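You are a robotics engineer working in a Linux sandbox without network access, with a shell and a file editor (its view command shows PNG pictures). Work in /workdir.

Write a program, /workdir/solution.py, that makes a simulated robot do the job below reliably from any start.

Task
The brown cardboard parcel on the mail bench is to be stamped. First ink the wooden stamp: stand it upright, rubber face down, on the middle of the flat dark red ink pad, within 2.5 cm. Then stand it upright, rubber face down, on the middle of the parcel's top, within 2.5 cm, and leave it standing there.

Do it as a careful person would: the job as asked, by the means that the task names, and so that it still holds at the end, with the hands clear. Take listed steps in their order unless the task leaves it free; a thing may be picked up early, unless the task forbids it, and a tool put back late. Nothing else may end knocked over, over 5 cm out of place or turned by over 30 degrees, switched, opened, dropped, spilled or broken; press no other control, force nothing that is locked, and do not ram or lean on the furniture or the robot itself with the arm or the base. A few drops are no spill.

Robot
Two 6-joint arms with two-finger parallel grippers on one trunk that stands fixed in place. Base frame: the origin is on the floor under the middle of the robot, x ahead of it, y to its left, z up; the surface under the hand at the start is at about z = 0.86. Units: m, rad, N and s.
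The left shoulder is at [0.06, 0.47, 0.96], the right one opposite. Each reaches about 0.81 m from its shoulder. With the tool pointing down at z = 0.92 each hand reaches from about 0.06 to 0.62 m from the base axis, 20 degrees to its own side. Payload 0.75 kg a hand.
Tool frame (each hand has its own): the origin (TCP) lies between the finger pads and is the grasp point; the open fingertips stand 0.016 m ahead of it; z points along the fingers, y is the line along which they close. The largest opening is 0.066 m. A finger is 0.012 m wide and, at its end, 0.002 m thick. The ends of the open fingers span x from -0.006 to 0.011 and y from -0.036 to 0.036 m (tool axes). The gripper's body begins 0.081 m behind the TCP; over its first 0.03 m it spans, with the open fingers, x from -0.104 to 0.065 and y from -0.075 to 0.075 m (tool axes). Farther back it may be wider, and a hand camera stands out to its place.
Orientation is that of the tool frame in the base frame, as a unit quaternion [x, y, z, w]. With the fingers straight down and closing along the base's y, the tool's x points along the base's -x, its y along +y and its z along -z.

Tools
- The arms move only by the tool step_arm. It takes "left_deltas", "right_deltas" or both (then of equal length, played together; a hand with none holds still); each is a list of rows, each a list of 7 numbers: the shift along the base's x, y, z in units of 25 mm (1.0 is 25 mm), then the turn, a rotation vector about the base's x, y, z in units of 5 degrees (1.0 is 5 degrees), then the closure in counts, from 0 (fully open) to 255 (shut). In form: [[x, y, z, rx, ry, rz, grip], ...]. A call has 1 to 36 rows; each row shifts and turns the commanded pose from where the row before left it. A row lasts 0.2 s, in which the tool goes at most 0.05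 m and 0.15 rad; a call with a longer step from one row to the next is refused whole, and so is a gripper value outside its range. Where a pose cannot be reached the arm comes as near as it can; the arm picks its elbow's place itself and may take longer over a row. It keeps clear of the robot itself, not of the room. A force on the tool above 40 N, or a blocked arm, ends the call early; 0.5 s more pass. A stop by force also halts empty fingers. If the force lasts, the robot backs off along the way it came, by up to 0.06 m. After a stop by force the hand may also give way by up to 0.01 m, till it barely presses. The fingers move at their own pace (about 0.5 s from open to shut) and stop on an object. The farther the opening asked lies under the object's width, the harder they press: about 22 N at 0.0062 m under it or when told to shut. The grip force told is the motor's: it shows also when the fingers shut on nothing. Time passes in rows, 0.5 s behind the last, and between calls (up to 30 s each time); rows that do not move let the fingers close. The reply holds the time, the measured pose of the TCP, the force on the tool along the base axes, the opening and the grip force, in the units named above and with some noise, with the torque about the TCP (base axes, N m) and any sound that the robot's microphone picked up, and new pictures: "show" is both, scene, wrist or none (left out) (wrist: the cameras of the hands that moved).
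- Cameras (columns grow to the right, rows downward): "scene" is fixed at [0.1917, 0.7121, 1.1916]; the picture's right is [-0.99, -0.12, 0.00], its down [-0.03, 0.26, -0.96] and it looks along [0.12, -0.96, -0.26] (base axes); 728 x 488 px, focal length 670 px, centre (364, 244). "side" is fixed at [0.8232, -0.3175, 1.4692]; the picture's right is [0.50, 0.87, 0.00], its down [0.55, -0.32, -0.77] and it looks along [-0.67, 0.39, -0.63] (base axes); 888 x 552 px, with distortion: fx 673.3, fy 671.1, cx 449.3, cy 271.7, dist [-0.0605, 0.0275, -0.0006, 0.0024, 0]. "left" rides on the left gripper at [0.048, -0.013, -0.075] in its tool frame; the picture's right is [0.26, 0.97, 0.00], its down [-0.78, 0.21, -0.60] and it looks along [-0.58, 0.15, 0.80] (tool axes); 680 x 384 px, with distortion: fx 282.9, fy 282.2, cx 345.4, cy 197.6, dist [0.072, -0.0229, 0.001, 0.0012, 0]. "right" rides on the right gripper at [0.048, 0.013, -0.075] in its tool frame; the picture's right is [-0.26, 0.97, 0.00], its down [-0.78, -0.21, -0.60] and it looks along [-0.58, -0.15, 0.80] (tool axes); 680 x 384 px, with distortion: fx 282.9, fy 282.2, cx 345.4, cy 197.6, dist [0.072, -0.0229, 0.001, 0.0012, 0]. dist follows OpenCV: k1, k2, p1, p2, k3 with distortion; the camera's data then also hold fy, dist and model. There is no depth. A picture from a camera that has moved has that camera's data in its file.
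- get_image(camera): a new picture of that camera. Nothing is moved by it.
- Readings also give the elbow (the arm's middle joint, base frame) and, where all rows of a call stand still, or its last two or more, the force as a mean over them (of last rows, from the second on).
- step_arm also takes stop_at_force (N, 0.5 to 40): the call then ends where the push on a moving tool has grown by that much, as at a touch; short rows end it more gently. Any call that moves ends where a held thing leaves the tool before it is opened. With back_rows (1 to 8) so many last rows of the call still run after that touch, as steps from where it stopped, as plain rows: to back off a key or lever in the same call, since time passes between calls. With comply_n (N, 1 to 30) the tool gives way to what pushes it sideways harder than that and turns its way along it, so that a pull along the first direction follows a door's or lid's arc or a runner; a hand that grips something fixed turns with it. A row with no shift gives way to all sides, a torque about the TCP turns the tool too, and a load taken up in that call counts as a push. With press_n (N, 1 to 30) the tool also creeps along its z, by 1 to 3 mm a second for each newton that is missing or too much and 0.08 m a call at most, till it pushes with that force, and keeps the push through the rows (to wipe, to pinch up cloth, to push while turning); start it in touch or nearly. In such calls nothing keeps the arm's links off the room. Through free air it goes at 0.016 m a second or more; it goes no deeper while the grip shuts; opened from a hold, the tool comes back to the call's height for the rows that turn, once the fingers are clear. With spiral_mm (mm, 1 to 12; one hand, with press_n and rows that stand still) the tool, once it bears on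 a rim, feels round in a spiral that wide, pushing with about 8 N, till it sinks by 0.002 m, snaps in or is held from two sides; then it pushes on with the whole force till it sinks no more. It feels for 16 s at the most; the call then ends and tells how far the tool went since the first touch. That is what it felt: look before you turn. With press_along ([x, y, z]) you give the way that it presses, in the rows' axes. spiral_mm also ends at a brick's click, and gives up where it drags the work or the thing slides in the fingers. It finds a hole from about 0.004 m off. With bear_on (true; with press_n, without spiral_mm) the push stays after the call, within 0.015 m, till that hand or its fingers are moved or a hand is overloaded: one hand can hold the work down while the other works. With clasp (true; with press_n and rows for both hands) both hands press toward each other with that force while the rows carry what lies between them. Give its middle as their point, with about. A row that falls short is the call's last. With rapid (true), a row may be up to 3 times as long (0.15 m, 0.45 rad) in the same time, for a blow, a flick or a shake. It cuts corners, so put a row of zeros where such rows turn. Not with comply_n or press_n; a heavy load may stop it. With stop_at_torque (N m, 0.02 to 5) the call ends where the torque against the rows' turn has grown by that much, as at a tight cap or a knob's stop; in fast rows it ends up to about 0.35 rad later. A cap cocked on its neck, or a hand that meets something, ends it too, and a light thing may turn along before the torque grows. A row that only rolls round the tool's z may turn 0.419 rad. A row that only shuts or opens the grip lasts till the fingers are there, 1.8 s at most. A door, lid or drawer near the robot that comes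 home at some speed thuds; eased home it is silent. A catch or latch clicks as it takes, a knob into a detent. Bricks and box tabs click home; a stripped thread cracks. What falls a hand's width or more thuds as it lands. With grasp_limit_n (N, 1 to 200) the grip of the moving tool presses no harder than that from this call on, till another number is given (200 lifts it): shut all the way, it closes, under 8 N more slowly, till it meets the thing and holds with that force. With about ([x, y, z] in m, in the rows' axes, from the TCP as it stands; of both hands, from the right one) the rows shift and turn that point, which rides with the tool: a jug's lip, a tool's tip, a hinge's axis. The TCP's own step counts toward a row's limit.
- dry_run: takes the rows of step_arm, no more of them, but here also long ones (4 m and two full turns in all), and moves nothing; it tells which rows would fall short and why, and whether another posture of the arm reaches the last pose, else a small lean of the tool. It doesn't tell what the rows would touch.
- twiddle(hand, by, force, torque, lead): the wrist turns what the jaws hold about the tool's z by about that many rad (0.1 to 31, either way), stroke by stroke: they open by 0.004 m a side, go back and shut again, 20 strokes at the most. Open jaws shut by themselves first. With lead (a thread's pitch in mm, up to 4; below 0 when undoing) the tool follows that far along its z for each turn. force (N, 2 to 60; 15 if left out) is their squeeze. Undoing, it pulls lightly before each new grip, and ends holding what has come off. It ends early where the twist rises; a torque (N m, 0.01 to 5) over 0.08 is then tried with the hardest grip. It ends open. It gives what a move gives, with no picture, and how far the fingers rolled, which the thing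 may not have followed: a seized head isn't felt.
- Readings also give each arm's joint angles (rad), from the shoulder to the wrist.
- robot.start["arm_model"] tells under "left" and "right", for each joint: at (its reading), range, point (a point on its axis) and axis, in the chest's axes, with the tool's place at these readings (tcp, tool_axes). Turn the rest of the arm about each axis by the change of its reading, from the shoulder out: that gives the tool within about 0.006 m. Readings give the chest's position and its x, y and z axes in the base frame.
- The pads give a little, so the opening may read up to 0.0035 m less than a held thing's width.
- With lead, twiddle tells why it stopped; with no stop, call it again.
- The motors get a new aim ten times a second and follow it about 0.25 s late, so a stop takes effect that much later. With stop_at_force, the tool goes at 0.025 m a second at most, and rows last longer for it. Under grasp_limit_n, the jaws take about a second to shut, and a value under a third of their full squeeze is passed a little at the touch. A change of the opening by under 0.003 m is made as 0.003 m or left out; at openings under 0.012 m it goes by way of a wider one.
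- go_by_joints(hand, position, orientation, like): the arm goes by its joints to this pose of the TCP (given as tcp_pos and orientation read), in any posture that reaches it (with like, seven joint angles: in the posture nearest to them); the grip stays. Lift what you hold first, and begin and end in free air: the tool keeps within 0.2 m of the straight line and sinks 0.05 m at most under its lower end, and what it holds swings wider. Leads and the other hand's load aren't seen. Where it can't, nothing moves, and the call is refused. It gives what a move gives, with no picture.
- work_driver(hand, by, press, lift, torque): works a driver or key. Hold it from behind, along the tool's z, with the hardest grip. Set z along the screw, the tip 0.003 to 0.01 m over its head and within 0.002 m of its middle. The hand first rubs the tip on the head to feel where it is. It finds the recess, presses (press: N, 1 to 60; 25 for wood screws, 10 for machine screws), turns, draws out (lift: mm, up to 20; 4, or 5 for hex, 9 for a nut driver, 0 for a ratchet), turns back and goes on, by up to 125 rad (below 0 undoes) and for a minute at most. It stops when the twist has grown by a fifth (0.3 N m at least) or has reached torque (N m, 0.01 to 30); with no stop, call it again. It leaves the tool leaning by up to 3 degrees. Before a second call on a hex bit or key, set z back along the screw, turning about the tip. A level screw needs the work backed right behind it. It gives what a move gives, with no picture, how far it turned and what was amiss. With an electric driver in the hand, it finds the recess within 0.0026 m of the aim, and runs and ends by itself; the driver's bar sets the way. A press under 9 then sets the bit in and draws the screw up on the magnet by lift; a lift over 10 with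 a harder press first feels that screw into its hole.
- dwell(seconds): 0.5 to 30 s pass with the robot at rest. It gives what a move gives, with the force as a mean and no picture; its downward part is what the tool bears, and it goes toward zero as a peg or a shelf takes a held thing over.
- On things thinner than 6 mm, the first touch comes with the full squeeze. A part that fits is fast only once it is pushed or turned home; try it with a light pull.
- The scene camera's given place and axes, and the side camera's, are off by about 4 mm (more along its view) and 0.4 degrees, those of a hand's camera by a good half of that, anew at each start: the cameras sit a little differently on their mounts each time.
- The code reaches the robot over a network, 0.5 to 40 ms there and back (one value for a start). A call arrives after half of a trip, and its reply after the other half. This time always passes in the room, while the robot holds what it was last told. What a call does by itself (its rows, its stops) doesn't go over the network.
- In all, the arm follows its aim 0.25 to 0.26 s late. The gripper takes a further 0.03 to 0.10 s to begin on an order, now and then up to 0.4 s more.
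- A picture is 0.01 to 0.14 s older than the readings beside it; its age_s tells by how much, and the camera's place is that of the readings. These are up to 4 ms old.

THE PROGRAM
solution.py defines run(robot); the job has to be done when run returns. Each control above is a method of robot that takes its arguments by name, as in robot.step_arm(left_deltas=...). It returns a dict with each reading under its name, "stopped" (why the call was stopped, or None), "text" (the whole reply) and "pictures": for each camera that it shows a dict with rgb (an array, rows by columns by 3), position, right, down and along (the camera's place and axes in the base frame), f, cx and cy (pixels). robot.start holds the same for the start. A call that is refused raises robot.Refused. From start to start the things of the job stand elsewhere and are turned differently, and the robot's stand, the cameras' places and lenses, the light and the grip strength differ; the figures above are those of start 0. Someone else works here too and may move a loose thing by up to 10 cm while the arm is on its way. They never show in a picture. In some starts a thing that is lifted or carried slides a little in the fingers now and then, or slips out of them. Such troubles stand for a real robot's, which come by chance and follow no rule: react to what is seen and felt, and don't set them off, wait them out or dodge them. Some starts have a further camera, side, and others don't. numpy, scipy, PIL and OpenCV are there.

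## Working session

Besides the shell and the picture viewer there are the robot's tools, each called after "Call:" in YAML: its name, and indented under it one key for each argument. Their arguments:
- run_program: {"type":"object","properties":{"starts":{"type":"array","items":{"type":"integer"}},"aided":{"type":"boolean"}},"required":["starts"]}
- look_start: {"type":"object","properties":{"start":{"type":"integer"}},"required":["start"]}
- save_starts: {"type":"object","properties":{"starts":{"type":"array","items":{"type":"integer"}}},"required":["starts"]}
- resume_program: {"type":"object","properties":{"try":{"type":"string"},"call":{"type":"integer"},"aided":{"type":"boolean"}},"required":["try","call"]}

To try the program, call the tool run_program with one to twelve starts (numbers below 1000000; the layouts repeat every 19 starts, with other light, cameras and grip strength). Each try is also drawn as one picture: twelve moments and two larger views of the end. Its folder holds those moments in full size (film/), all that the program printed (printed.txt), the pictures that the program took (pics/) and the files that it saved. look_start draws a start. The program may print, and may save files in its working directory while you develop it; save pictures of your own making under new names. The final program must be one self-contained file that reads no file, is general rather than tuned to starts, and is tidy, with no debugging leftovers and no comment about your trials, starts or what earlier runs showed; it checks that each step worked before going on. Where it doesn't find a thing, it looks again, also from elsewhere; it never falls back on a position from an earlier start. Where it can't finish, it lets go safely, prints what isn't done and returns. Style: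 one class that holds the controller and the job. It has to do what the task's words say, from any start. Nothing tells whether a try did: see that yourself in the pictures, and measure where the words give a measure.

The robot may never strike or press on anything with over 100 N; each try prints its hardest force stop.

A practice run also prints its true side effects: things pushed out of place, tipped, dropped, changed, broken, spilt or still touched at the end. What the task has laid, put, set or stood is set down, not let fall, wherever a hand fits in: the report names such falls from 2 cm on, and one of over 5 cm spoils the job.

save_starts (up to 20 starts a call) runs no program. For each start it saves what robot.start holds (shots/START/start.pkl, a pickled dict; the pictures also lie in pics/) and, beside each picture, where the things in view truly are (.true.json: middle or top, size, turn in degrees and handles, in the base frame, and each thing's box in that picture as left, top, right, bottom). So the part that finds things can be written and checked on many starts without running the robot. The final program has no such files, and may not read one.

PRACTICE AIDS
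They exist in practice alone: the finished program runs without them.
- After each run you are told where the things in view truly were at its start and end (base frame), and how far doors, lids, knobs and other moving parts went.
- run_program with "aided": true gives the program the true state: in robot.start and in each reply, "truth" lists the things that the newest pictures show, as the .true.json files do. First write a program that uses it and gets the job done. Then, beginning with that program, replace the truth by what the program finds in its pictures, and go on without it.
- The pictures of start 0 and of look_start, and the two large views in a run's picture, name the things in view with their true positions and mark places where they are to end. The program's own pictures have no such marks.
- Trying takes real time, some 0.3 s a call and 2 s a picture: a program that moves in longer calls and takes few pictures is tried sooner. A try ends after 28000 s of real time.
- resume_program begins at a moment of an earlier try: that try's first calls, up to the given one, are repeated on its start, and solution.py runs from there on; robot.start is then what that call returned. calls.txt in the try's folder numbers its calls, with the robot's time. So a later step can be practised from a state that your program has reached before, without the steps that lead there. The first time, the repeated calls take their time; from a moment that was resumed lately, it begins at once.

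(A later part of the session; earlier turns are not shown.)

```bash
cd /workdir && cat core.py
```

```text
"""Ink the wooden stamp on the pad, then stand it on the middle of the parcel."""
import re
from types import SimpleNamespace

import cv2
import numpy as np
from scipy.spatial.transform import Rotation

HANDS = ('left', 'right')
UP = np.array([0.0, 0.0, 1.0])

# The things, in metres. A box is its body and the patch on top of it (felt, tape).
BENCH = 0.86
BOXES = {'pad': ((0.11, 0.08, 0.008), (0.098, 0.068, 0.012)),
         'parcel': ((0.16, 0.11, 0.07), (0.16, 0.0455, 0.07))}
HANDLE = ((0.018, 0.0071), (0.0406, 0.0071), (0.058, 0.0145), (0.072, 0.0117))  # height, radius
KNOB = 0.058  # height of the handle's widest ring, where a standing stamp is gripped
NECK = 0.033  # height at which a lying stamp is gripped
SLOPES = (0, -0.3)  # of the handle, when the stamp lies on the long or the short side of its block
WORK_AREA = ((0.18, -0.42), (0.62, 0.44))
LOOKOUTS = ((0.38, 0.18), (0.40, -0.14), (0.40, 0.02), (0.28, 0.05), (0.50, 0.05), (0.38, 0.32), (0.40, -0.30))

# A fit counts as evidence by how far its score exceeds the first number; a find needs the second in sum.
EVIDENCE = {'pad': (0.18, 0.12), 'parcel': (0.22, 0.12), 'stamp': (0.36, 0.24)}

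# In the tool frame: where the handle is held, and points on one side of the open gripper.
GRIP_STANDING = np.array([0.002, 0.0, -0.004])
GRIP_LYING = np.array([0.002, 0.0, 0.004])
GRIPPER = np.array([(0, 0.036, 0), (0.012, 0.05, -0.02), (0.015, 0.065, -0.05), (0.03, 0.075, -0.08), (0.065, 0.03, -0.08),
                    (-0.05, 0.06, -0.08), (-0.104, 0.03, -0.08), (0.065, 0.03, -0.11), (0.05, 0.04, -0.16), (0.04, 0.04, -0.2)])
STRETCH = 0.601  # longest distance from shoulder to wrist that is commanded
SHORT = 0.012  # how far short of a box's middle the reach may end
MAX_TILT = 1.22
TRAVEL_HEIGHT = 1.10
TOLERANCE = 0.02  # accepted distance of the stamp from the middle of its target


def ramp(x, low, high):
    return np.clip((x - low) / (high - low), 0, 1)


def unit(v):
    return v / np.linalg.norm(v, axis=-1, keepdims=True)


def across(v):
    """Two unit vectors that make a right-handed frame with the direction v."""
    first = np.linalg.svd(v[None])[2][1]
    return np.array([first, np.cross(unit(v), first)])


def lying_axes(direction):
    return [unit(np.r_[unit(np.array(direction[:2])), slope]) for slope in SLOPES]


def other(hand):
    return HANDS[hand == 'left']


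def top_of(kind):
    return BENCH + BOXES[kind][1][2]


class StampJob:
    """Perception, arm control and the job.

    A hand's pose is (x, y, z, swing, roll, tilt). With swing and roll at zero the hand lies in the
    upright plane of its arm, and tilt leans the fingers outward from straight down.
    A step that did not work raises RuntimeError; the job then recovers and looks anew.
    """

    def __init__(self, robot):
        self.robot = robot
        self.reply = robot.start
        self.rng = np.random.default_rng(0)
        self.fixed = [name for name in robot.start['pictures'] if name not in HANDS]
        self.wood, self.fingers = {}, {}
        self.models = {kind: self.box_model(kind) for kind in BOXES}
        self.shoulder = {}
        for hand in HANDS:
            arm = robot.start['arm_model'][hand]
            shoulder, elbow, wrist = np.array(arm['point'])[[1, 3, 5]]
            self.shoulder[hand] = shoulder + robot.start['chest position']
            self.arm_length = np.linalg.norm(elbow - shoulder) + np.linalg.norm(wrist - elbow)
            self.hand_length = np.linalg.norm(wrist - arm['tcp'])
        self.usual_posture = {hand: robot.start[hand + '_joint angles'] for hand in HANDS}
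        self.command = {hand: self.measured(hand) for hand in HANDS}
        self.grip = dict.fromkeys(HANDS, 0)
        self.grip_point = GRIP_STANDING
        self.things = {}  # what was last seen of pad, parcel and stamp
        self.origin = None  # where and how the stamp was last taken
        self.placed = None  # what the stamp was last set down on, if it has not been lifted since
        self.inked = False

    # Pictures

    def look(self, cameras):
        return [self.view(name, self.robot.get_image(camera=name)['pictures'][name]) for name in cameras]

    def view(self, name, picture):
        """Turn a picture into colour and edge maps, with colours taken relative to the bench's."""
        lens = np.array([[picture['f'], 0, picture['cx']], [0, picture.get('fy', picture['f']), picture['cy']], [0, 0, 1]])
        rgb = cv2.undistort(picture['rgb'], lens, np.array(picture.get('dist', np.zeros(5)), float))
        rgb = cv2.GaussianBlur(rgb.astype(np.float32), (0, 0), 0.9)
        axes = np.array([picture['right'], picture['down'], picture['along']])
        view = SimpleNamespace(name=name, on_hand=name in HANDS, eye=np.array(picture['position']), matrix=lens @ axes)
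        if name not in self.wood:
            bench = self.grid((0.23, -0.35), (0.5, 0.4), 0.01, BENCH)
            colours = self.sample(rgb, self.project(view, bench)).reshape(-1, 3)
            self.wood[name] = np.median(colours[(colours[:, 0] > 90) & (colours[:, 0] > 1.1 * colours[:, 2])], 0)

        r, g, b = cv2.split(np.log((rgb + 4) / (self.wood[name] + 4)))
        light, red, yellow = (r + g + b) / 3, r - g, g - b
        view.colour = {
            'pad': ramp(-yellow, 0.12, 0.22) * ramp(red + 0.3 * light, -0.16, -0.08) * ramp(-light, 0, 0.15),
            'parcel': (ramp(red - 0.25 * light, 0.02, 0.1) * ramp(red, 0.38, 0.28) * ramp(light, -1.4, -1.1)
                       * ramp(yellow, -0.15, -0.08) * ramp(yellow, 0.55, 0.4)),
            'stamp': (ramp(-light - 2 * np.maximum(yellow, 0), 0.35, 0.6) * ramp(yellow, -0.28, -0.2)
                      * ramp(red + 0.07 * view.on_hand, -0.02, 0.06) * ramp(red, 0.5, 0.38))}
        view.hue = red - 0.7 * yellow  # tells the handle from its own shadow

        # The robot is dark grey; what it hides counts neither for nor against a fit.
        blank = rgb.max(2) < 22
        if view.on_hand and name not in self.fingers:
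            dark = np.uint8((light < -0.7) & (red < 0.12) & (yellow < -0.02) | blank)
            labels = cv2.connectedComponents(cv2.morphologyEx(dark, cv2.MORPH_OPEN, np.ones((3, 3))))[1]
            self.fingers[name] = labels == np.bincount(labels.ravel())[1:].argmax() + 1
        grey = (light < -0.7) & (red + 0.07 * view.on_hand < -0.03) & (yellow < -0.05)
        hidden = np.float32(grey | blank | self.fingers.get(name, False))
        view.known = 1 - cv2.dilate(cv2.erode(hidden, np.ones((3, 3))), np.ones((9, 9)))

        # Edges as the cosine and sine of twice their direction, scaled to the local contrast.
        r, g, b = cv2.split(rgb / self.wood[name])
        channels = np.dstack([(r + g + b) / 3, 1.5 * (r - g), 1.5 * (g - b)])
        gx, gy = (cv2.Sobel(channels, -1, i, 1 - i, scale=1 / 8) for i in (1, 0))
        xx, yy, xy = (gx * gx).sum(2), (gy * gy).sum(2), (gx * gy).sum(2)
        contrast = cv2.dilate(xx + yy, np.ones((5, 5))) + 0.015 ** 2
        view.sharp = np.dstack([(xx - yy) / contrast, 2 * xy / contrast, np.ones_like(xx)]) * view.known[..., None]
        view.soft = cv2.GaussianBlur(view.sharp, (0, 0), 2.5) * np.float32([2, 2, 1])
        return view

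    @staticmethod
    def grid(low, high, step, height):
        x, y = np.mgrid[low[0]:high[0]:step, low[1]:high[1]:step]
        return np.dstack([x, y, np.full_like(x, height)])

    @staticmethod
    def project(view, points):
        rays = np.float32(points - view.eye) @ np.float32(view.matrix.T)
        return rays[..., :2] / np.maximum(rays[..., 2:], 1e-3)

    @staticmethod
    def sample(image, pixels):
        return cv2.remap(image, pixels, None, cv2.INTER_LINEAR)

    # Fitting outlines. A model is points, their tangents, their faces' normals and whether they bound the body.

    @staticmethod
    def box_model(kind):
        """The edges of a box, about the middle of its top."""
        body, patch = np.array(BOXES[kind])
        x, y, z = np.eye(3)
        faces = [(n * body / 2 + z * (body[2] / 2 - patch[2]), a * body / 2, np.cross(n, a) * body / 2, n, 1)
                 for n, a in ((z, x), (x, y), (-x, y), (y, x), (-y, x))]
        faces.append((0 * z, x * patch / 2, y * patch / 2, z, 0))
        rows = []
        for centre, a, b, normal, bounds in faces:
            for out, along in ((a, b), (b, -a), (-a, -b), (-b, a)):
                count = max(1, round(18 * np.linalg.norm(along) / body[0]))
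                steps = (2 * np.arange(count) + 1) / count - 1
                rows += [(centre + out + along * step, unit(along), normal, bounds) for step in steps]
        return [np.array(column) for column in zip(*rows)]

    @staticmethod
    def handle_model(view, knob, axis):
        """The outline of the stamp's handle as this view would show it, about the knob."""
        depth, ahead, plane = np.linalg.norm(knob - view.eye), unit(knob - view.eye), across(knob - view.eye)
        angles = np.linspace(0, 2 * np.pi, 24, endpoint=False)
        circle = np.c_[np.cos(angles), np.sin(angles)] @ across(axis)
        rings = np.array([(height - KNOB) * axis + radius * circle for height, radius in HANDLE])
        flat = np.int32(np.round(rings @ plane.T * (depth / (depth + rings @ ahead))[..., None] * 4000 + 250))
        mask = np.zeros((500, 500), np.uint8)
        for pair in zip(flat, flat[1:]):
            cv2.fillConvexPoly(mask, cv2.convexHull(np.vstack(pair)), 1)
        line = (cv2.findContours(mask, cv2.RETR_EXTERNAL, cv2.CHAIN_APPROX_NONE)[0][0][:, 0] - 250) / 4000 @ plane
        picks = np.arange(60) * len(line) // 60
        tangents = unit(np.roll(line, -5, 0) - np.roll(line, 5, 0))
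        # Seen from the foot's side, the stamp's block hides the root of the handle.
        from_foot = unit(knob + (HANDLE[0][0] - KNOB) * axis - view.eye) @ axis
        heights = KNOB + line[picks] @ axis / (1.001 - (ahead @ axis) ** 2)
        shown = (from_foot < 0) | (heights > 0.022 + 0.02 * from_foot)
        return line[picks], tangents[picks], np.outer(shown, -ahead), np.ones(60)

    def score(self, view, kind, model, poses, edges):
        """How well the model, at each pose (place, rotation vector), lies on edges and encloses its colour."""
        points, tangents, normals, bounds = model
        turn = Rotation.from_rotvec(poses[:, 3:]).as_matrix().transpose(0, 2, 1)
        world = points @ turn + poses[:, None, :3]
        facing = ramp(-(unit(world - view.eye) * (normals @ turn)).sum(2), 0.02, 0.12)
        pixels = self.project(view, world)
        way = self.project(view, world + 0.002 * tangents @ turn) - pixels
        dx, dy = np.moveaxis(way / (np.linalg.norm(way, axis=2, keepdims=True) + 1e-6), 2, 0)
        cos, sin, known = cv2.split(self.sample(edges, pixels))
        edge = cos * (dy * dy - dx * dx) - sin * 2 * dx * dy
        sides = [pixels + step * np.dstack([dy, -dx]) for step in (2.5, -2.5)]
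        inside, outside = (self.sample(view.colour[kind], side) for side in sides)
        if kind == 'stamp':
            redder = np.clip(np.subtract(*(self.sample(view.hue, side) for side in sides)) / 0.1, -1, 1)
            merit = 0.6 * edge + 0.4 * known * (inside - outside + inside * outside * redder)
        else:
            merit = 0.7 * edge + known * (0.3 * bounds * (inside - outside) + 0.15 * inside)
        return (facing * merit).sum(1) / ((facing * (0.35 + 0.65 * known)).sum(1) + 1e-6) - 0.15 * (kind != 'stamp')

    def polish(self, view, kind, model, pose, sideways, depth, turns):
        """Refine a pose by sampling: across the line of sight, along it (as a share) and by the given turns."""
        ray = pose[:3] - view.eye
        spread = np.block([[across(ray) * sideways, np.zeros((2, 3))], [ray * depth, np.zeros(3)], [0 * turns, turns]])
        mean, cov = np.zeros(len(spread)), np.eye(len(spread)) / 2
        for step in range(14):
            trials = self.rng.multivariate_normal(mean, cov, 150)
            scores = self.score(view, kind, model, pose + trials @ spread, view.soft if step < 3 else view.sharp)
            best = trials[np.argsort(0.005 * (trials ** 2).sum(1) - scores)[:20]]
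            cov = 0.3 * cov + 0.7 * (best - mean).T @ (best - mean) / len(best)
            mean = best.mean(0)
        pose = pose + mean @ spread
        return pose, self.score(view, kind, model, pose[None], view.sharp)[0]

    def fit_box(self, view, kind, pose):
        wobble, depth = (0.04, 0.035) if view.on_hand else (0.006, 0.018)
        pose, score = self.polish(view, kind, self.models[kind], pose, 0.007, depth, np.diag([wobble, wobble, 0.1]))
        axis = Rotation.from_rotvec(pose[3:]).apply([1, 0, 0])
        return SimpleNamespace(view=view, place=pose[:3], axis=axis, score=score)

    def fit_handle(self, view, knob, axis, doubt=0.004):
        for sideways in (doubt, 0.003, 0.002):
            model = self.handle_model(view, knob, axis)
            turns = 0.08 * unit(knob - view.eye)[None]
            pose, score = self.polish(view, 'stamp', model, np.r_[knob, 0, 0, 0], sideways, 0.06, turns)
            knob, axis = pose[:3], Rotation.from_rotvec(pose[3:]).apply(axis)
        return SimpleNamespace(view=view, place=knob, axis=axis, score=score)

    def tinted(self, view, kind, height, width, step):
        """A grid over the bench at this height, and the share of the thing's colour seen around each point."""
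        grid = self.grid(*WORK_AREA, step, height)
        pixels, window = self.project(view, grid), (int(width / step) | 1,) * 2
        tint, known = (cv2.blur(self.sample(image, pixels), window) for image in (view.colour[kind] * view.known, view.known))
        return grid, tint / (0.8 * known + 0.2)

    def seek_box(self, view, kind):
        grid, tint = self.tinted(view, kind, top_of(kind), 0.9 * BOXES[kind][0][1], 0.008)
        places = grid[(tint > 0.2) & (grid[..., 0] > 0.22)]
        if not len(places):
            return []
        poses = np.array([[*place, 0, 0, yaw] for place in places for yaw in np.radians(np.arange(-90, 90, 10))])
        sparse = [column[::3] for column in self.models[kind]]
        rough = [self.score(view, kind, sparse, part, view.soft) for part in np.array_split(poses, len(poses) // 2000 + 1)]
        poses = poses[np.argsort(-np.concatenate(rough))[:1500]]
        scores = self.score(view, kind, self.models[kind], poses, view.soft)
        fits = []
        for _ in range(4):
            pose = poses[scores.argmax()]
            fits.append(self.fit_box(view, kind, pose))
            scores[(np.linalg.norm(poses[:, :3] - pose[:3], axis=1) < 0.02) & (abs(np.sin(poses[:, 5] - pose[5])) < 0.3)] = -9
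        return [max(fits, key=lambda fit: fit.score)]

    def seek_handle(self, view, height, axes):
        grid, tint = self.tinted(view, 'stamp', height, 0.016, 0.003)
        labels = cv2.connectedComponents(np.uint8(tint > 0.45))[1]
        guesses = []
        for label in np.argsort(-np.bincount(labels.ravel())[1:])[:12] + 1:
< truncated lines 272-526 >
...tions = stamp.place - (KNOB - NECK) * stamp.axis, []
        for hand in HANDS:
            swing = (np.arctan2(stamp.axis[1], stamp.axis[0]) - self.heading(hand, neck) + np.pi) % (2 * np.pi) - np.pi
            for tilt in np.radians(np.arange(-32, 33, 4)):
                angles = np.array([np.clip(swing, -2.95, 2.95), 0, tilt])
                slack = self.slack(hand, self.grasp_pose(hand, neck, angles, 0.02))
                clearance = self.clearance(hand, neck, angles)
                raises = tilt < -0.25
                if slack > 0 and clearance > -0.01:
                    cost = (abs(tilt + 0.5) if raises else 2 + abs(tilt)) + 0.1 * abs(swing) + 3 * abs(swing - angles[0])
                    cost += 25 * max(0, 0.025 - slack) + 150 * max(0, 0.012 - clearance)
                    options.append(SimpleNamespace(cost=cost, hand=hand, angles=angles, raises=raises))
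        return min(options, key=lambda option: option.cost, default=None)

    def free_spot(self, hand, angles, rise):
        """A knob's place over the bench between the arms, with room from pad and parcel for stamp and hand."""
        spots = self.grid((0.28, -0.12), (0.41, 0.13), 0.02, BENCH + rise).reshape(-1, 3)
        room = np.minimum(self.outside('parcel', spots) - 0.03, self.outside('pad', spots))
        clearance = np.array([self.clearance(hand, spot, angles) for spot in spots])
        merit = np.minimum(room, 0.08) + 3 * np.minimum(clearance, 0.02) - 0.1 * abs(spots[:, 1]) - 0.1 * spots[:, 0]
        return spots[merit.argmax()]

    # Handling the stamp

    def sight_knob(self, hand, knob, axis, doubt):
        """Fit the handle, expected near this place, in the hand's own camera."""
        view, = self.look([hand])
        starts = knob + doubt * np.array([(0, 0), (1, 0), (-1, 0), (0, 1), (0, -1)]) @ across(knob - view.eye)
        axes = [UP] if axis[2] > 0.7 else lying_axes(axis)
        fit = max((self.fit_handle(view, start, axis, 0.6 * doubt) for start in starts for axis in axes), key=lambda fit: fit.score)
        if fit.score < 0.45 or np.linalg.norm(fit.place - knob) > 0.015 + 2 * doubt:
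            raise RuntimeError('the stamp is not where it was seen')
        return fit

    def pick(self, hand, angles):
        """Close in under the hand's own camera and grip the stamp: by its knob if it stands, else by its neck."""
        stamp = self.things['stamp']
        axis, below = (UP, 0) if stamp.upright else (stamp.axis, KNOB - NECK)
        milder = np.r_[angles[:2], max(angles[2] - np.clip(angles[2] - 0.5, 0, 0.5), -0.2)]
        self.park(other(hand))
        self.travel(hand, self.grasp_pose(hand, stamp.place - below * axis, milder, 0.09))
        fit = self.sight_knob(hand, stamp.place, axis, 0.02)
        if not stamp.upright:
            axis, angles = fit.axis, np.clip(angles + [np.cross(axis, fit.axis)[2], 0, 0], -3, 3)
        for standoff, doubt in ((0.06, 0.015), (0.032, 0.006)):
            self.settle(hand, self.grasp_pose(hand, fit.place - below * fit.axis, angles, standoff), within=0.003)
            fit = self.sight_knob(hand, fit.place, axis, doubt)
        for _ in range(4):
            self.settle(hand, self.grasp_pose(hand, fit.place - below * fit.axis, angles), pace=0.008)
            fit = self.sight_knob(hand, fit.place, axis, 0.004)
            miss = self.rotation(hand, self.command[hand]).inv().apply(fit.place - below * fit.axis - self.knob(hand))
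            miss = np.linalg.norm(miss * [1, 1, 0.5])
            if miss < 0.0025:
                break
        if miss > 0.006:
            raise RuntimeError('the fingers did not get round the handle')
        self.set_grip(hand, 255)
        self.origin = SimpleNamespace(knob=self.knob(hand), angles=angles, placed=self.placed)
        self.placed = None
        if not self.holding(hand):
            raise RuntimeError('the fingers shut on nothing')

    def knob(self, hand):
        """Where a held knob is by the arm's readings."""
        pose = self.measured(hand)
        return pose[:3] + self.rotation(hand, pose).apply(self.grip_point)

    def check_held(self, hand):
        if not self.holding(hand):
            raise RuntimeError('the stamp slipped out of the fingers')

    def bring(self, hand, knob, **how):
        self.settle(hand, self.grasp_pose(hand, knob, self.command[hand][3:]), **how)
        self.check_held(hand)

    def carry(self, hand, goal, angles):
        """Lift the stamp clear of what lies on the way and take its knob over the goal, at these angles of the hand."""
        start = self.knob(hand)
        turning = abs(angles - self.command[hand][3:]).max() > 0.3
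        high = turning or angles[2] > 0.85 or self.outside('parcel', np.linspace(start, goal, 20)).min() < 0.07
        height = top_of('parcel' if high else 'pad') + KNOB + 0.035
        self.bring(hand, np.r_[start[:2], height], within=0.008)
        if turning:
            swing, over = self.command[hand][3], np.r_[goal[:2], height]
            self.move(hand, np.r_[start[:2], height, swing, 0, 0], np.r_[over, angles[0], 0, 0], np.r_[over, angles], pace=0.02)
        else:
            self.move(hand, np.r_[self.command[hand][:3], angles], rest=0)
            self.bring(hand, np.r_[(start + goal)[:2] / 2, height], within=0.008, pace=0.02)
        self.bring(hand, np.r_[goal[:2], height], within=0.006, pace=0.02)

    def sight_goal(self, hand, kind, goal):
        """Correct where the held knob has to go, by the other hand's camera and the fixed ones.

        The goal is in terms of this arm's readings, which are some way off the truth.
        """
        spotter, before = other(hand), self.things[kind].place
        lookouts = before + np.array([(0, 0.07, 0), (0, -0.07, 0), (0.08, 0, 0), (-0.08, 0, 0)])
        if not self.search([spotter], self.look(self.fixed + [spotter]), lambda seen: self.locate(kind, seen), lookouts):
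            raise RuntimeError(f'the {kind} is not in sight')
        box, knob = self.things[kind], self.knob(hand)
        if np.linalg.norm(box.place - before) > 0.025:
            goal = box.place + KNOB * UP
        handles = [self.fit_handle(fit.view, fit.place + KNOB * UP + knob - goal, UP, 0.012) for fit in box.fits]
        offset = self.offset(kind, [fit for fit in handles if fit.score > 0.3], knob - goal, (0.015, 0.015, 0.006))
        return goal if offset is None else knob - offset

    def put_on(self, hand, kind, angles):
        """Centre the held stamp over a box, lower it, and let go once it is seen to rest on the middle."""
        goal = self.things[kind].place + KNOB * UP
        self.carry(hand, goal, angles)
        self.aim([other(hand)], self.things[kind].place)
        resting = False
        for attempt in range(10):
            goal = self.sight_goal(hand, kind, goal)
            miss = np.linalg.norm((self.knob(hand) - goal)[:2])
            short = -self.slack(hand, self.grasp_pose(hand, goal + 0.02 * UP, angles))
            if resting and miss < TOLERANCE:
                self.placed = kind
                self.withdraw(hand)
                return
            if short > SHORT + 0.002:
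                raise RuntimeError(f'the {kind} is out of reach of the {hand} arm')
            if attempt and not resting and miss < 0.005 + max(0, short + 0.004) + 0.001 * attempt:
                resting = self.lower(hand, goal)
                continue
            if resting or miss > 0.03:
                self.carry(hand, goal, angles)
                self.aim([other(hand)], self.things[kind].place)
            self.bring(hand, goal + 0.022 * UP, within=0.003)
            resting = False
        raise RuntimeError(f'the stamp could not be centred on the {kind}')

    def lower(self, hand, goal):
        """Lower the stamp in small steps until it is borne; False if nothing meets it."""
        if self.knob(hand)[2] > goal[2] + 0.035:
            self.bring(hand, goal + 0.025 * UP, within=0.005)
        friction = []
        for _ in range(40):
            before = self.knob(hand)
            drift = np.clip((goal - before)[:2] / 2, -0.002, 0.002) * (before[2] > goal[2] + 0.003)
            self.move(hand, self.command[hand] + np.r_[drift, -0.003, 0, 0, 0], rest=1)
            self.check_held(hand)
            push, gap = self.reply[hand + '_force'][2], self.knob(hand)[2] - goal[2]
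            if before[2] - self.knob(hand)[2] > 0.0015:
                friction.append(push)
            elif push > max(6, np.median(friction or [14])) + (3.5 if gap < 0.008 else 7):
                self.move(hand, self.command[hand] + [0, 0, 0.004, 0, 0, 0], rest=1)
                return True
            if gap < -0.025:
                break
        return False

    def set_down(self, hand, goal, angles, placed):
        """Take the held stamp to a place that need not be met exactly, and let go once it is borne there."""
        self.carry(hand, goal, angles)
        if not self.lower(hand, goal):
            raise RuntimeError('there is nothing under the stamp')
        self.placed = placed
        self.withdraw(hand)

    def withdraw(self, hand):
        """Open the fingers and draw them up off the knob, then back."""
        if self.grip[hand]:
            self.set_grip(hand, 0)
        above = self.command[hand] + np.r_[0.055 * UP, 0, 0, 0]
        self.move(hand, above, above - np.r_[0.04 * self.rotation(hand, above).apply(UP), 0, 0, 0], pace=0.01)

    def transfer(self, kind):
        """Stand the stamp on a box, or on the bench on the way there if no single arm reaches both."""
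        self.grip_point = GRIP_STANDING
        knob, goal = self.things['stamp'].place, self.things[kind].place + KNOB * UP
        plan = self.plan(knob, goal)
        if plan is None:
            kind, goal = 'bench', self.free_spot(HANDS[int(knob[1] < 0)], (0, 0, 0.3), KNOB)
            plan = self.plan(knob, goal)
        if plan is None:
            raise RuntimeError('the stamp is out of reach')
        self.pick(plan.hand, plan.angles)
        if kind != 'parcel':
            self.locate('parcel', self.look(self.fixed))
        if kind == 'bench':
            self.set_down(plan.hand, goal, plan.angles, kind)
            return goal
        self.put_on(plan.hand, kind, plan.angles)
        return self.things[kind].place + KNOB * UP

    def stand_up(self):
        """Turn a lying stamp upright with the wrist, or first lay it where that can be done."""
        self.grip_point = GRIP_LYING
        place = self.things['stamp'].place
        hand = HANDS[int(place[1] < 0)]
        self.park(other(hand))
        self.travel(hand, self.grasp_pose(hand, place - np.r_[0.025 * unit(place - self.shoulder[hand])[:2], 0], (0, 0, 0.2), 0.13))
        if not self.locate('stamp', self.look([hand]), 0.55) or self.things['stamp'].upright:
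            raise RuntimeError('the stamp does not lie where it was seen')
        plan = self.plan_lying(self.things['stamp'])
        if plan is None:
            raise RuntimeError('the lying stamp is out of reach')
        self.pick(plan.hand, plan.angles)
        swing, _, tilt = plan.angles
        if plan.raises:
            angles, rise = np.array([0, 0, 1.05]), NECK
        else:
            angles, rise = np.array([np.copysign(2.0, swing), 0, tilt]), HANDLE[2][1]
        goal = self.free_spot(plan.hand, angles, rise)
        self.set_down(plan.hand, goal, angles, None)
        return goal

    def stands_on(self, kind):
        """Whether the stamp was set down on a box and stands upright on its middle, judged in views that show both."""
        def offset():
            stamp = self.things['stamp']
            guess = np.r_[(stamp.place - self.things[kind].place)[:2], 0]
            return self.offset(kind, stamp.fits, guess, (0.03, 0.03, 0.001))

        if self.placed != kind or self.things['stamp'].on != kind:
            return False
        seen_together = offset() is not None or self.search(
            HANDS, [], lambda seen: self.locate(kind, seen) and self.locate('stamp', seen) and offset() is not None)
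        return seen_together and self.things['stamp'].upright and np.linalg.norm(offset()[:2]) < TOLERANCE

    def clear_hands(self):
        """Put a held stamp back where it was taken, then bring both hands to rest."""
        for hand in HANDS:
            if self.grip[hand]:
                self.move(hand, self.command[hand])
            if self.holding(hand):
                self.park(other(hand))
                self.set_down(hand, self.origin.knob, self.origin.angles, self.origin.placed)
        for hand in sorted(HANDS, key=lambda hand: self.command[hand][2]):
            if self.grip[hand] or self.command[hand][2] < TRAVEL_HEIGHT - 0.03:
                self.withdraw(hand)
            self.park(hand)
            self.reset(hand)

    # The job

    def advance(self, views):
        """Look, then do the next step. Returns where the stamp was taken, or None once the job is done."""
        self.survey(views)
        stamp = self.things['stamp']
        if not stamp.upright or (self.placed is None and stamp.on != 'parcel'):
            self.inked = False  # a stamp that has fallen is inked afresh
        if not stamp.upright:
            return self.stand_up()
        self.inked = self.inked or self.stands_on('pad')
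        if self.inked and self.stands_on('parcel'):
            return None
        return self.transfer('parcel' if self.inked else 'pad')

    def run(self):
        views = [self.view(name, picture) for name, picture in self.robot.start['pictures'].items()]
        place, upset, done = np.r_[LOOKOUTS[2], BENCH], True, False
        for attempt in range(14):
            try:
                if not attempt:
                    for hand in HANDS:
                        self.reset(hand)
                else:
                    if upset:
                        self.clear_hands()
                    self.aim(HANDS, place - 0.03 * UP)
                    views = self.look(self.fixed + list(HANDS))
                place, upset = self.advance(views), False
            except (RuntimeError, self.robot.Refused) as setback:
                print('Setback:', setback)
                lowest = min(HANDS, key=lambda hand: self.command[hand][2])
                if self.command[lowest][2] < TRAVEL_HEIGHT - 0.01:
                    place = np.r_[self.knob(lowest)[:2], BENCH + KNOB]
                upset = True
            if place is None:
                done = True
                break
        for _ in range(3):
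            try:
                self.clear_hands()
                break
            except (RuntimeError, self.robot.Refused) as setback:
                print('The hands are not clear:', setback)
        if done:
            print('Done: the inked stamp stands on the middle of the parcel.')
        else:
            print('Not done: the stamp', 'does not stand on the parcel.' if self.inked else 'is not inked, and the parcel not stamped.')


def run(robot):
    StampJob(robot).run()
```

```bash
cd /workdir && cat dbg.py mk.sh brief.py && ls
```

```text
# ---- development wrapper ----
import pickle, traceback
_NM={'pad':'ink pad','parcel':'parcel','stamp':'paid stamp'}
class _Spy:
    def __init__(s,robot):
        s.r=robot; s.start=dict(robot.start)
        if round(robot.start['left_joint angles'][1]*1000)%3: s.start['pictures']={k:v for k,v in s.start['pictures'].items() if k!='side'}
        s.Refused=robot.Refused; s.log=[]; s.T={}; s.tag='start'; s.last=dict(robot.start); s.n=0; s.note(robot.start,'start',{}); s.f=open('dbg.txt','w')
    def note(s,r,name,kw):
        for t in r.get('truth',[]):
            if t['name'] in _NM.values():
                o=s.T.get(t['name'])
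                if o and t['name']!='paid stamp' and np.linalg.norm(np.subtract(o['centre'],t['centre']))>0.004: s.say('### MOVED',t['name'],o['centre'],t['centre'],o['yaw'],t['yaw'])
                s.T[t['name']]=t
        s.last.update({k:v for k,v in r.items() if k not in('pictures','truth')})
        q=dict(s.last); q['pictures']=r.get('pictures',{}); q['truth']=list(s.T.values()); q['call']=name; q['n']=s.n
        s.log.append((s.tag,q))
        ex=[x for x in r.get('text','').split('\n') if not x.startswith(('clock','left_','right_','chest','left joints allow','right joints allow','stops so far'))] if name in('step_arm','go_by_joints') else []
        if ex: s.say('!!',ex)
    def say(s,*a): print(f"{s.last['clock']:6.1f} #{s.n}",*a,file=s.f,flush=True)
    def __getattr__(s,name):
        def call(**kw):
            s.n+=1; r=getattr(s.r,name)(**kw); s.note(r,name,kw); return r
        return call
def _mm(v): return None if v is None else np.round(np.asarray(v)*1000).astype(int).tolist()
class _Dbg(StampJob):
    def tr(s,k):
        t=s.robot.T.get(_NM[k])
        if t is None: return np.full(3,np.nan_to_num(0))
        return np.r_[t['centre'][:2],t['foot_top_z'][1]] if k!='stamp' else np.array(t['centre'])+[0,0,0.022*np.cos(np.radians(t['tilt']))]
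    def st(s):
        t=s.robot.T.get('paid stamp'); return '' if t is None else f"stamp {_mm(s.tr('stamp'))} tilt {t['tilt']} yaw {t['yaw']}"
    def locate(s,kind,views,*a):
        ok=super().locate(kind,views,*a); t=s.things.get(kind)
        s.robot.say('  locate',kind,ok,*([_mm(t.place),'err',_mm(t.place-s.tr(kind)),'ev %.2f'%t.evidence,[(f.view.name,round(float(f.score),2)) for f in t.fits],getattr(t,'on',''),getattr(t,'upright','')] if ok else []))
        return ok
    def offset(s,kind,handles,guess,doubt):
        o=super().offset(kind,handles,guess,doubt)
        s.robot.say('  offset',kind,_mm(o),'true',_mm(s.tr('stamp')-KNOB*UP-s.tr(kind)),'guess',_mm(guess),[(f.view.name,round(float(f.score),2)) for f in handles],s.st())
        return o
    def sight_knob(s,hand,knob,axis,doubt):
        s.robot.tag='knob'
        try: f=super().sight_knob(hand,knob,axis,doubt); k=f.place
        except RuntimeError: s.robot.say('  knob LOST',_mm(knob),s.st()); raise
        p=s.measured(hand); s.robot.say('  knob',hand,'tool',np.round(s.rotation(hand,p).inv().apply(k-p[:3])*1000,1),'moved',_mm(k-knob),'vs true',_mm(k-s.tr('stamp')),'lag',_mm((p-s.command[hand])[:3]),'sc %.2f'%f.score)
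        return f
    def pick(s,hand,angles):
        s.robot.say('PICK',hand,np.round(np.degrees(angles))); super().pick(hand,angles); s.robot.tag='carry'
        s.robot.say('  gripped',s.reply[hand+'_opening'],s.reply[hand+'_grip_force'],s.st())
    def bring(s,hand,foot,**how):
        try: super().bring(hand,foot,**how)
        finally: s.robot.say('  bring',_mm(foot),'err',_mm(s.knob(hand)-foot),'lag',_mm((s.measured(hand)-s.command[hand])[:3]),'open',s.reply[hand+'_opening'],'true-read',_mm(s.tr('stamp')-s.knob(hand)),s.st()[-22:])
    def sight_goal(s,*a):
        s.robot.tag='hover'; return super().sight_goal(*a)
    def shift(s,kind,goal):
        r=np.random.default_rng(int(abs(s.robot.start['left_tcp_pos'][1])*1e4)); a=r.uniform(np.pi/2,np.pi*1.5); d=np.array([np.cos(a),np.sin(a),0])*0.09
        s.things[kind].place=s.things[kind].place+d; s.robot.say('### SHIFT',kind,_mm(d)); s.drops+=1; return goal+d
    def put_on(s,hand,kind,angles):
        s.kind=kind
        if s.mode==3 and s.drops<(2 if s.inked else 1): s.shift(kind,0)
        return super().put_on(hand,kind,angles)
    def lower(s,hand,foot):
        if s.mode==4 and s.drops<(2 if s.inked else 1):
            foot=s.shift(s.kind,foot); s.bring(hand,foot+0.022*UP,within=0.004)
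        s.sd=(hand,foot,[]); s.robot.tag='down'
        try: return super().lower(hand,foot)
        finally: s.robot.say('  down',s.sd[2],'open',s.reply[hand+'_opening'],s.st()); s.sd=None
    def move(s,hand,*g,**k):
        super().move(hand,*g,**k)
        if getattr(s,'sd',None): s.sd[2].append((round(float(s.knob(hand)[2]-s.sd[1][2])*1000,1),round(s.reply[hand+'_force'][2])))
    def withdraw(s,hand):
        super().withdraw(hand); s.robot.say('  withdrawn',s.st())
    def survey(s,views):
        s.robot.say('SURVEY',s.st()); super().survey(views)
    def aim(s,*a):
        super().aim(*a)
        if s.robot.tag!='hover': s.robot.tag='survey'
    def stands_on(s,kind):
        ok=super().stands_on(kind)
        if ok: print(kind,'true offset',_mm((s.tr('stamp')-s.tr(kind))[:2]),'t',s.reply['clock'])
        return ok
    def clear_hands(s):
        s.robot.say('RECOVER',s.st()); s.robot.tag='recover'; super().clear_hands()
    drops=0
    def carry(s,hand,goal,angles):
        if s.mode in(1,2) and s.drops<1 and (s.inked or s.mode==2):
            s.drops+=1; r=np.random.default_rng(int(abs(s.robot.start['left_tcp_pos'][0])*1e4)); k=s.knob(hand)
            s.bring(hand,np.r_[k[:2],1.02],within=0.01); s.bring(hand,np.r_[(k+(goal-k)*r.uniform(0.25,0.6))[:2],1.02],within=0.01)
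            s.move(hand,s.command[hand]+[0,0,0,0,0,-r.uniform(0.5,.7) if angles[2]>0.6 else 0.5]); s.set_grip(hand,0); s.set_grip(hand,255); s.robot.say('### TESTDROP',s.st())
        super().carry(hand,goal,angles)
    def stand_up(s):
        s.robot.say('### STANDUP axis',np.round(s.things['stamp'].axis,2),s.st()); return super().stand_up()
DROP=0
def run(robot):
    spy=_Spy(robot)
    _Dbg.mode=DROP if DROP<10 else int(str(DROP)[round(abs(robot.start['right_tcp_pos'][0])*1e4)%len(str(DROP))]); spy.say('### MODE',_Dbg.mode)
    try: _Dbg(spy).run()
    except Exception: traceback.print_exc()
    finally: pickle.dump(spy.log,open('log.pkl','wb'))
cat core.py dbg.py | sed "s/^DROP=0/DROP=${1:-0}/" > solution.py; python -c "import ast;ast.parse(open('solution.py').read())"
import sys,re,glob
for d in sorted(sum([glob.glob('runs/'+a) for a in sys.argv[1:]],[])):
    L=open(d+'/dbg.txt').read().split('\n'); out=[]
    for l in L:
        t=l[:6].strip(); b=l[7:]
        if 'PICK' in l: out.append('\n   '+re.sub(r'\s+',' ',b))
        elif 'gripped' in l: m=re.search(r'gripped (\S+) (\S+).*tilt (\S+)',l); out.append(f'grip {m[1]} {m[2]}N t{m[3]}')
        elif ' down ' in l: m=re.search(r'open (\S+).*tilt (\S+)',l); z=re.findall(r'\(([-\d.]+), (-?\d+)\)',l); out.append(f'down z{z[-1][0]} F{z[-2][1]} n{len(z)} {m[1]} t{m[2]}')
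        elif '!!' in l or '###' in l or 'LOST' in l or ' False' in l: out.append('\n     '+b[:230])
        elif 'withdrawn' in l: out.append('-> t'+re.search(r'tilt (\S+)',l)[1])
    print(d[5:],'side' if any("'side'" in l for l in L) else 'noside',' | '.join(x.strip() for x in open(d+'/printed.txt').read().strip().split('\n'))[-400:],*out)
brief.py
cal.py
cal2.py
core.py
core_v2.py
core_v3.py
core_v4.py
crop.py
dbg.py
dev.py
ev1.py
ev2.py
ev3.py
ev4.py
ev5.py
exp2.py
exp_base.py
eyes.py
mk.sh
mont.py
pics
rep1.py
runs
shots
slide.py
solution.py
st2.py
start0
stats.py
summ.py
tmp
tr.py
v1.py
v10.py
v2.py
v3.py
v4.py
v5.py
v6.py
v7.py
v8.py
v9.py
```

```bash
cd /workdir && sed -n 268,530p core.py
```

```text
        labels = cv2.connectedComponents(np.uint8(tint > 0.45))[1]
        guesses = []
        for label in np.argsort(-np.bincount(labels.ravel())[1:])[:12] + 1:
            places = grid[labels == label]
            places = places[::len(places) // 1000 + 1]
            for axis in axes:
                model = self.handle_model(view, places.mean(0), axis)
                scores = self.score(view, 'stamp', model, np.c_[places, 0 * places], view.soft)
                guesses.append((scores.max(), places[scores.argmax()], axis))
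        guesses.sort(key=lambda guess: -guess[0])
        fits = [self.fit_handle(view, place, axis) for _, place, axis in guesses[:3 + len(axes) // 10]]
        return sorted(fits, key=lambda fit: fit.score)[-1:]

    # Putting views together

    @staticmethod
    def certainty(fit, place):
        """The inverse covariance of a fitted place, given how well its camera's own place is known."""
        ray = place - fit.view.eye
        along = np.outer(unit(ray), unit(ray))
        sideways = 0.005 + (0.045 if fit.view.on_hand else 0.005) * np.linalg.norm(ray)
        return (np.eye(3) - along) / sideways ** 2 + along / (0.005 + 0.03 * np.linalg.norm(ray)) ** 2

    def agree(self, kind, fits, height):
        """The place at this height that the fits support best, with those fits and their summed evidence."""
        fits = [fit for fit in fits if fit.score > EVIDENCE[kind][0]]
        best = SimpleNamespace(evidence=0)
        if not fits:
            return best
        evidence = np.array([fit.score - EVIDENCE[kind][0] for fit in fits])
        certainty = np.array([self.certainty(fit, fit.place) for fit in fits])
        places = np.array([fit.place for fit in fits])
        for weights in np.eye(len(fits)):
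            for _ in range(4):
                pull = np.einsum('n,nij,nj->i', weights, certainty, places - height * UP)
                place = np.r_[np.linalg.solve(np.tensordot(weights, certainty, 1)[:2, :2], pull[:2]), height]
                misfit = np.einsum('ni,nij,nj->n', places - place, certainty, places - place)
                weights = evidence * np.exp(-np.minimum(misfit, 200) / 16)
            if weights.sum() > best.evidence:
                best = SimpleNamespace(place=place, axis=fits[weights.argmax()].axis, evidence=weights.sum(),
                                       fits=[fit for fit, off in zip(fits, misfit) if off < 20])
        return best

    def locate(self, kind, views, rigour=1.0):
        """Update what is known of a thing from these views; False if they do not show it."""
        if kind == 'stamp':
            found = max(self.stamp_guesses(views), key=lambda guess: guess.evidence)
        else:
            found = self.agree(kind, [fit for view in views for fit in self.seek_box(view, kind)], top_of(kind))
        if found.evidence < rigour * EVIDENCE[kind][1]:
            return False
        self.things[kind] = found
        return True

    def stamp_guesses(self, views):
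        """The stamp as standing or lying, on the bench, the pad or the parcel."""
        lying = [axis for yaw in np.radians(np.arange(0, 360, 24)) for axis in lying_axes([np.cos(yaw), np.sin(yaw)])]
        for upright, axes, rise in ((True, [UP], KNOB), (False, lying, HANDLE[2][1])):
            for level in (BENCH, top_of('parcel')):
                fits = [fit for view in views for fit in self.seek_handle(view, level + rise, axes)]
                guess = self.agree('stamp', [fit for fit in fits if (fit.axis[2] > 0.94) == upright], level + rise)
                if guess.evidence:
                    on, floor = self.support(guess.place)
                    guess = self.agree('stamp', guess.fits, floor + rise)
                    guess.on, guess.upright = on, upright
                yield guess

    def outside(self, kind, points):
        """How far points lie outside a box's footprint (negative within)."""
        box = self.things[kind]
        along = unit(box.axis[:2])
        local = (points[..., :2] - box.place[:2]) @ np.array([along, [-along[1], along[0]]]).T
        return (abs(local) - np.array(BOXES[kind][0][:2]) / 2).max(-1)

    def support(self, place):
        """What lies under a place (None for the bench), and the height of its top."""
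        for kind in ('parcel', 'pad'):
            if self.outside(kind, place) < 0:
                return kind, top_of(kind)
        return None, BENCH

    def offset(self, kind, handles, guess, doubt):
        """The stamp's foot as seen from the middle of a box's top, or None if no view shows both.

        Within one view the camera's own error cancels, so each fixes the offset across its line of sight.
        """
        pairs = [(box, handle) for box in self.things[kind].fits for handle in handles if handle.view is box.view]
        if not pairs:
            return None
        feet = [handle.place - KNOB * handle.axis for _, handle in pairs]
        planes = np.array([across(foot - box.view.eye) for foot, (box, _) in zip(feet, pairs)])
        seen = np.einsum('nij,nj->ni', planes, [foot - box.place for foot, (box, _) in zip(feet, pairs)])
        prior, offset = np.diag(1 / np.square(doubt)), guess
        for noise in (0.012, 0.008, 0.005, 0.003, 0.003):
            weights = 1 / (noise ** 2 + ((seen - planes @ offset) ** 2).sum(1) / 4)
            matrix = prior + np.einsum('n,nij,nik->jk', weights, planes, planes)
            offset = np.linalg.solve(matrix, prior @ guess + np.einsum('n,nij,ni->j', weights, planes, seen))
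        return offset

    def search(self, hands, views, success, lookouts=LOOKOUTS):
        """Add views from further places until success(views) holds."""
        views = list(views)
        for point in lookouts:
            if success(views):
                return True
            self.aim(hands, np.r_[point[:2], BENCH + 0.04])
            views += self.look(hands)
        return success(views)

    def survey(self, views):
        """Find all three things; a box that is hidden for now keeps its last seen place."""
        for kind in BOXES:
            if kind in self.things:
                self.locate(kind, views)
            elif not self.search(HANDS, views, lambda seen: self.locate(kind, seen)):
                raise RuntimeError(f'the {kind} was not found')
        if not self.search(HANDS, views, lambda seen: self.locate('stamp', seen)):
            raise RuntimeError('the stamp was not found')

    # Arms

    def heading(self, hand, place):
        x, y = place[:2] - self.shoulder[hand][:2]
        return np.arctan2(y, x)

    def rotation(self, hand, pose):
        return Rotation.from_euler('ZXY', [self.heading(hand, pose) + pose[3], pose[4], np.pi - pose[5]])

    def measured(self, hand):
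        place = np.array(self.reply[hand + '_tcp_pos'])
        turn = Rotation.from_euler('z', -self.heading(hand, place)) * Rotation.from_quat(self.reply[hand + '_orientation'])
        return np.r_[place, (turn * Rotation.from_euler('y', np.pi)).as_euler('ZXY') * [1, 1, -1]]

    def slack(self, hand, pose):
        """How much farther the arm could stretch at this pose."""
        wrist = pose[:3] - self.hand_length * self.rotation(hand, pose).apply(UP)
        return STRETCH - np.linalg.norm(wrist - self.shoulder[hand])

    def within_reach(self, hand, pose):
        """The pose, drawn toward the shoulder as far as is needed to reach it."""
        inward = np.r_[unit(self.shoulder[hand][:2] - pose[:2]), 0, 0, 0, 0]
        for _ in range(4):
            pose = pose + inward * max(0, -self.slack(hand, pose))
        return pose

    def grasp_pose(self, hand, knob, angles, standoff=0.0):
        pose = np.r_[knob, angles]
        return np.r_[knob - self.rotation(hand, pose).apply(self.grip_point + standoff * UP), angles]

    def holding(self, hand):
        return self.grip[hand] > 0 and self.reply[hand + '_opening'] > 0.006

    def path(self, hand, goals, pace):
        """Poses, one a row, on straight lines through the goals; closer together where the elbow is nearly straight."""
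        path = [self.command[hand]]
        for goal in goals:
            line = np.array([self.within_reach(hand, pose) for pose in np.linspace(path[-1], self.within_reach(hand, goal), 40)])
            bend = [2 * np.arccos(min(1, (STRETCH - self.slack(hand, pose)) / self.arm_length)) for pose in line]
            turn = abs(np.diff(line[:, 3:], axis=0)).sum(1) + abs(np.diff([self.heading(hand, pose) for pose in line]))
            effort = np.max([np.linalg.norm(np.diff(line[:, :3], axis=0), axis=1) / pace, turn / 0.09, abs(np.diff(bend)) / 0.07], 0)
            effort = np.r_[0, np.cumsum(effort + 1e-6)]
            marks = np.linspace(0, effort[-1], int(effort[-1]) + 2)[1:]
            path += list(np.transpose([np.interp(marks, effort, column) for column in line.T]))
        return path

    def move(self, hand, *goals, pace=0.025, rest=2):
        """Command the hand through the goals, by at most pace metres a row, and rest for some rows."""
        path = self.path(hand, goals, pace)
        path += path[-1:] * rest
        stops = 0
        while len(path) > 1:
            rows = []
            for a, b in zip(path, path[1:37]):
                turn = (self.rotation(hand, b) * self.rotation(hand, a).inv()).as_rotvec(degrees=True)
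                rows.append([*((b - a)[:3] / 0.025).tolist(), *(turn / 5).tolist(), self.grip[hand]])
            self.reply = self.robot.step_arm(**{hand + '_deltas': rows}, show='none')
            stopped, pose = self.reply['stopped'], self.measured(hand)
            fell_short = any('out of reach' in key for key in self.reply)
            row = re.search(r'row (\d+).*force on the tool', stopped or '')
            path = path[int(row[1]) if row else len(rows):]
            self.command[hand] = pose if stopped or fell_short else path[0]
            if stopped:
                # A stretched arm reads its own friction as a large level force; after such a stop it goes on.
                stops += 1
                if not row or stops > 8 or self.slack(hand, pose) > 0.09 or abs(self.reply[hand + '_force'][2]) > 15:
                    raise RuntimeError(f'the {hand} arm was {stopped}')
            if stopped or fell_short and len(path) > 1:
                path = self.path(hand, path[:1], 0.04) + path[1:]

    def settle(self, hand, goal, within=0.0015, pace=0.012):
        """Bring the measured place to the goal; the soft joints rest short of what is commanded."""
        for attempt in range(7):
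            lag = np.clip((self.command[hand] - self.measured(hand))[:3], [-0.025, -0.025, -0.013], 0.045)
            aim = self.within_reach(hand, np.r_[goal[:3] + lag, goal[3:]])
            if attempt and np.linalg.norm((aim - self.command[hand])[:3]) < within:
                break
            self.move(hand, aim, pace=pace, rest=1)

    def set_grip(self, hand, closure):
        self.grip[hand] = closure
        self.move(hand, self.command[hand], rest=4)

    def travel(self, hand, goal):
        """Go to a pose over the top of everything on the bench, swinging the hand only while it hangs straight."""
        start, end = (np.maximum(pose, [-9, -9, TRAVEL_HEIGHT, -9, -9, 0]) for pose in (self.command[hand], goal))
        straight = [pose * [1, 1, 1, 1, 1, 0] for pose in (start, end)] if abs(start[3] - end[3]) > 0.3 else []
        self.move(hand, start, *straight, end, goal)

    def rest_pose(self, hand):
        x, y, z = self.shoulder[hand]
        return np.array([x + 0.2, y - 0.1 * np.sign(y), z + 0.17, 0, 0, 0])

    def park(self, hand):
        if not np.allclose(self.command[hand], self.rest_pose(hand)):
            self.travel(hand, self.rest_pose(hand))

    def reset(self, hand):
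        """From free air, go to the rest pose by the joints, which makes the commanded pose exactly known."""
        pose = self.rest_pose(hand)
        self.reply = self.robot.go_by_joints(hand=hand, position=pose[:3].tolist(), like=self.usual_posture[hand],
                                             orientation=self.rotation(hand, pose).as_quat().tolist())
        self.command[hand] = pose

    def aim(self, hands, point):
        """Place empty hands so that their cameras show the point; the nearer arm goes first and so makes room."""
        for hand in sorted(hands, key=lambda hand: np.linalg.norm(point - self.shoulder[hand])):
            way = point[:2] - self.shoulder[hand][:2]
            distance = np.linalg.norm(way)
            radius = np.clip(distance - 0.24, 0.2, 0.5)
            tilt = np.arctan2(distance - radius + 0.06, TRAVEL_HEIGHT + 0.06 - point[2]) - np.radians(36)
            self.travel(hand, np.r_[self.shoulder[hand][:2] + unit(way) * radius, TRAVEL_HEIGHT, 0, 0, tilt])

    # Planning

    def clearance(self, hand, knob, angles):
        """The least distance of the open gripper's sides from bench and parcel as it comes up to a knob."""
        corners = np.vstack([GRIPPER * [1, side, 1] - back * UP for side in (-1, 1) for back in (0, 0.03)])
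        pose = self.grasp_pose(hand, knob, angles)
        points = pose[:3] + self.rotation(hand, pose).apply(corners)
        from_parcel = np.maximum(self.outside('parcel', points), points[:, 2] - top_of('parcel'))
        return min(from_parcel.min(), points[:, 2].min() - BENCH)

    def plan(self, knob, goal):
        """The hand and angles that best suit the standing stamp's knob both where it is and at its goal, if any do."""
        options = []
        for hand in HANDS:
            for tilt in np.linspace(0.14, MAX_TILT, 32):
                angles = np.array([0, 0, tilt])
                at_pick, at_put = (self.slack(hand, self.grasp_pose(hand, end + 0.02 * UP, angles)) for end in (knob, goal))
                clearance = min(self.clearance(hand, end, angles) for end in (knob, goal))
                if at_pick > 0.006 and at_put > -SHORT and clearance > -0.005:
                    cost = tilt + 25 * max(0, 0.025 - min(at_pick, at_put)) + 60 * max(0, 0.018 - clearance)
                    options.append(SimpleNamespace(cost=cost, hand=hand, angles=angles))
        return min(options, key=lambda option: option.cost, default=None)

    def plan_lying(self, stamp):
        """A grip across the lying stamp's neck, if possible one from which tilting the hand stands it up."""
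        neck, options = stamp.place - (KNOB - NECK) * stamp.axis, []
        for hand in HANDS:
            swing = (np.arctan2(stamp.axis[1], stamp.axis[0]) - self.heading(hand, neck) + np.pi) % (2 * np.pi) - np.pi
            for tilt in np.radians(np.arange(-32, 33, 4)):
                angles = np.array([np.clip(swing, -2.95, 2.95), 0, tilt])
                slack = self.slack(hand, self.grasp_pose(hand, neck, angles, 0.02))
```

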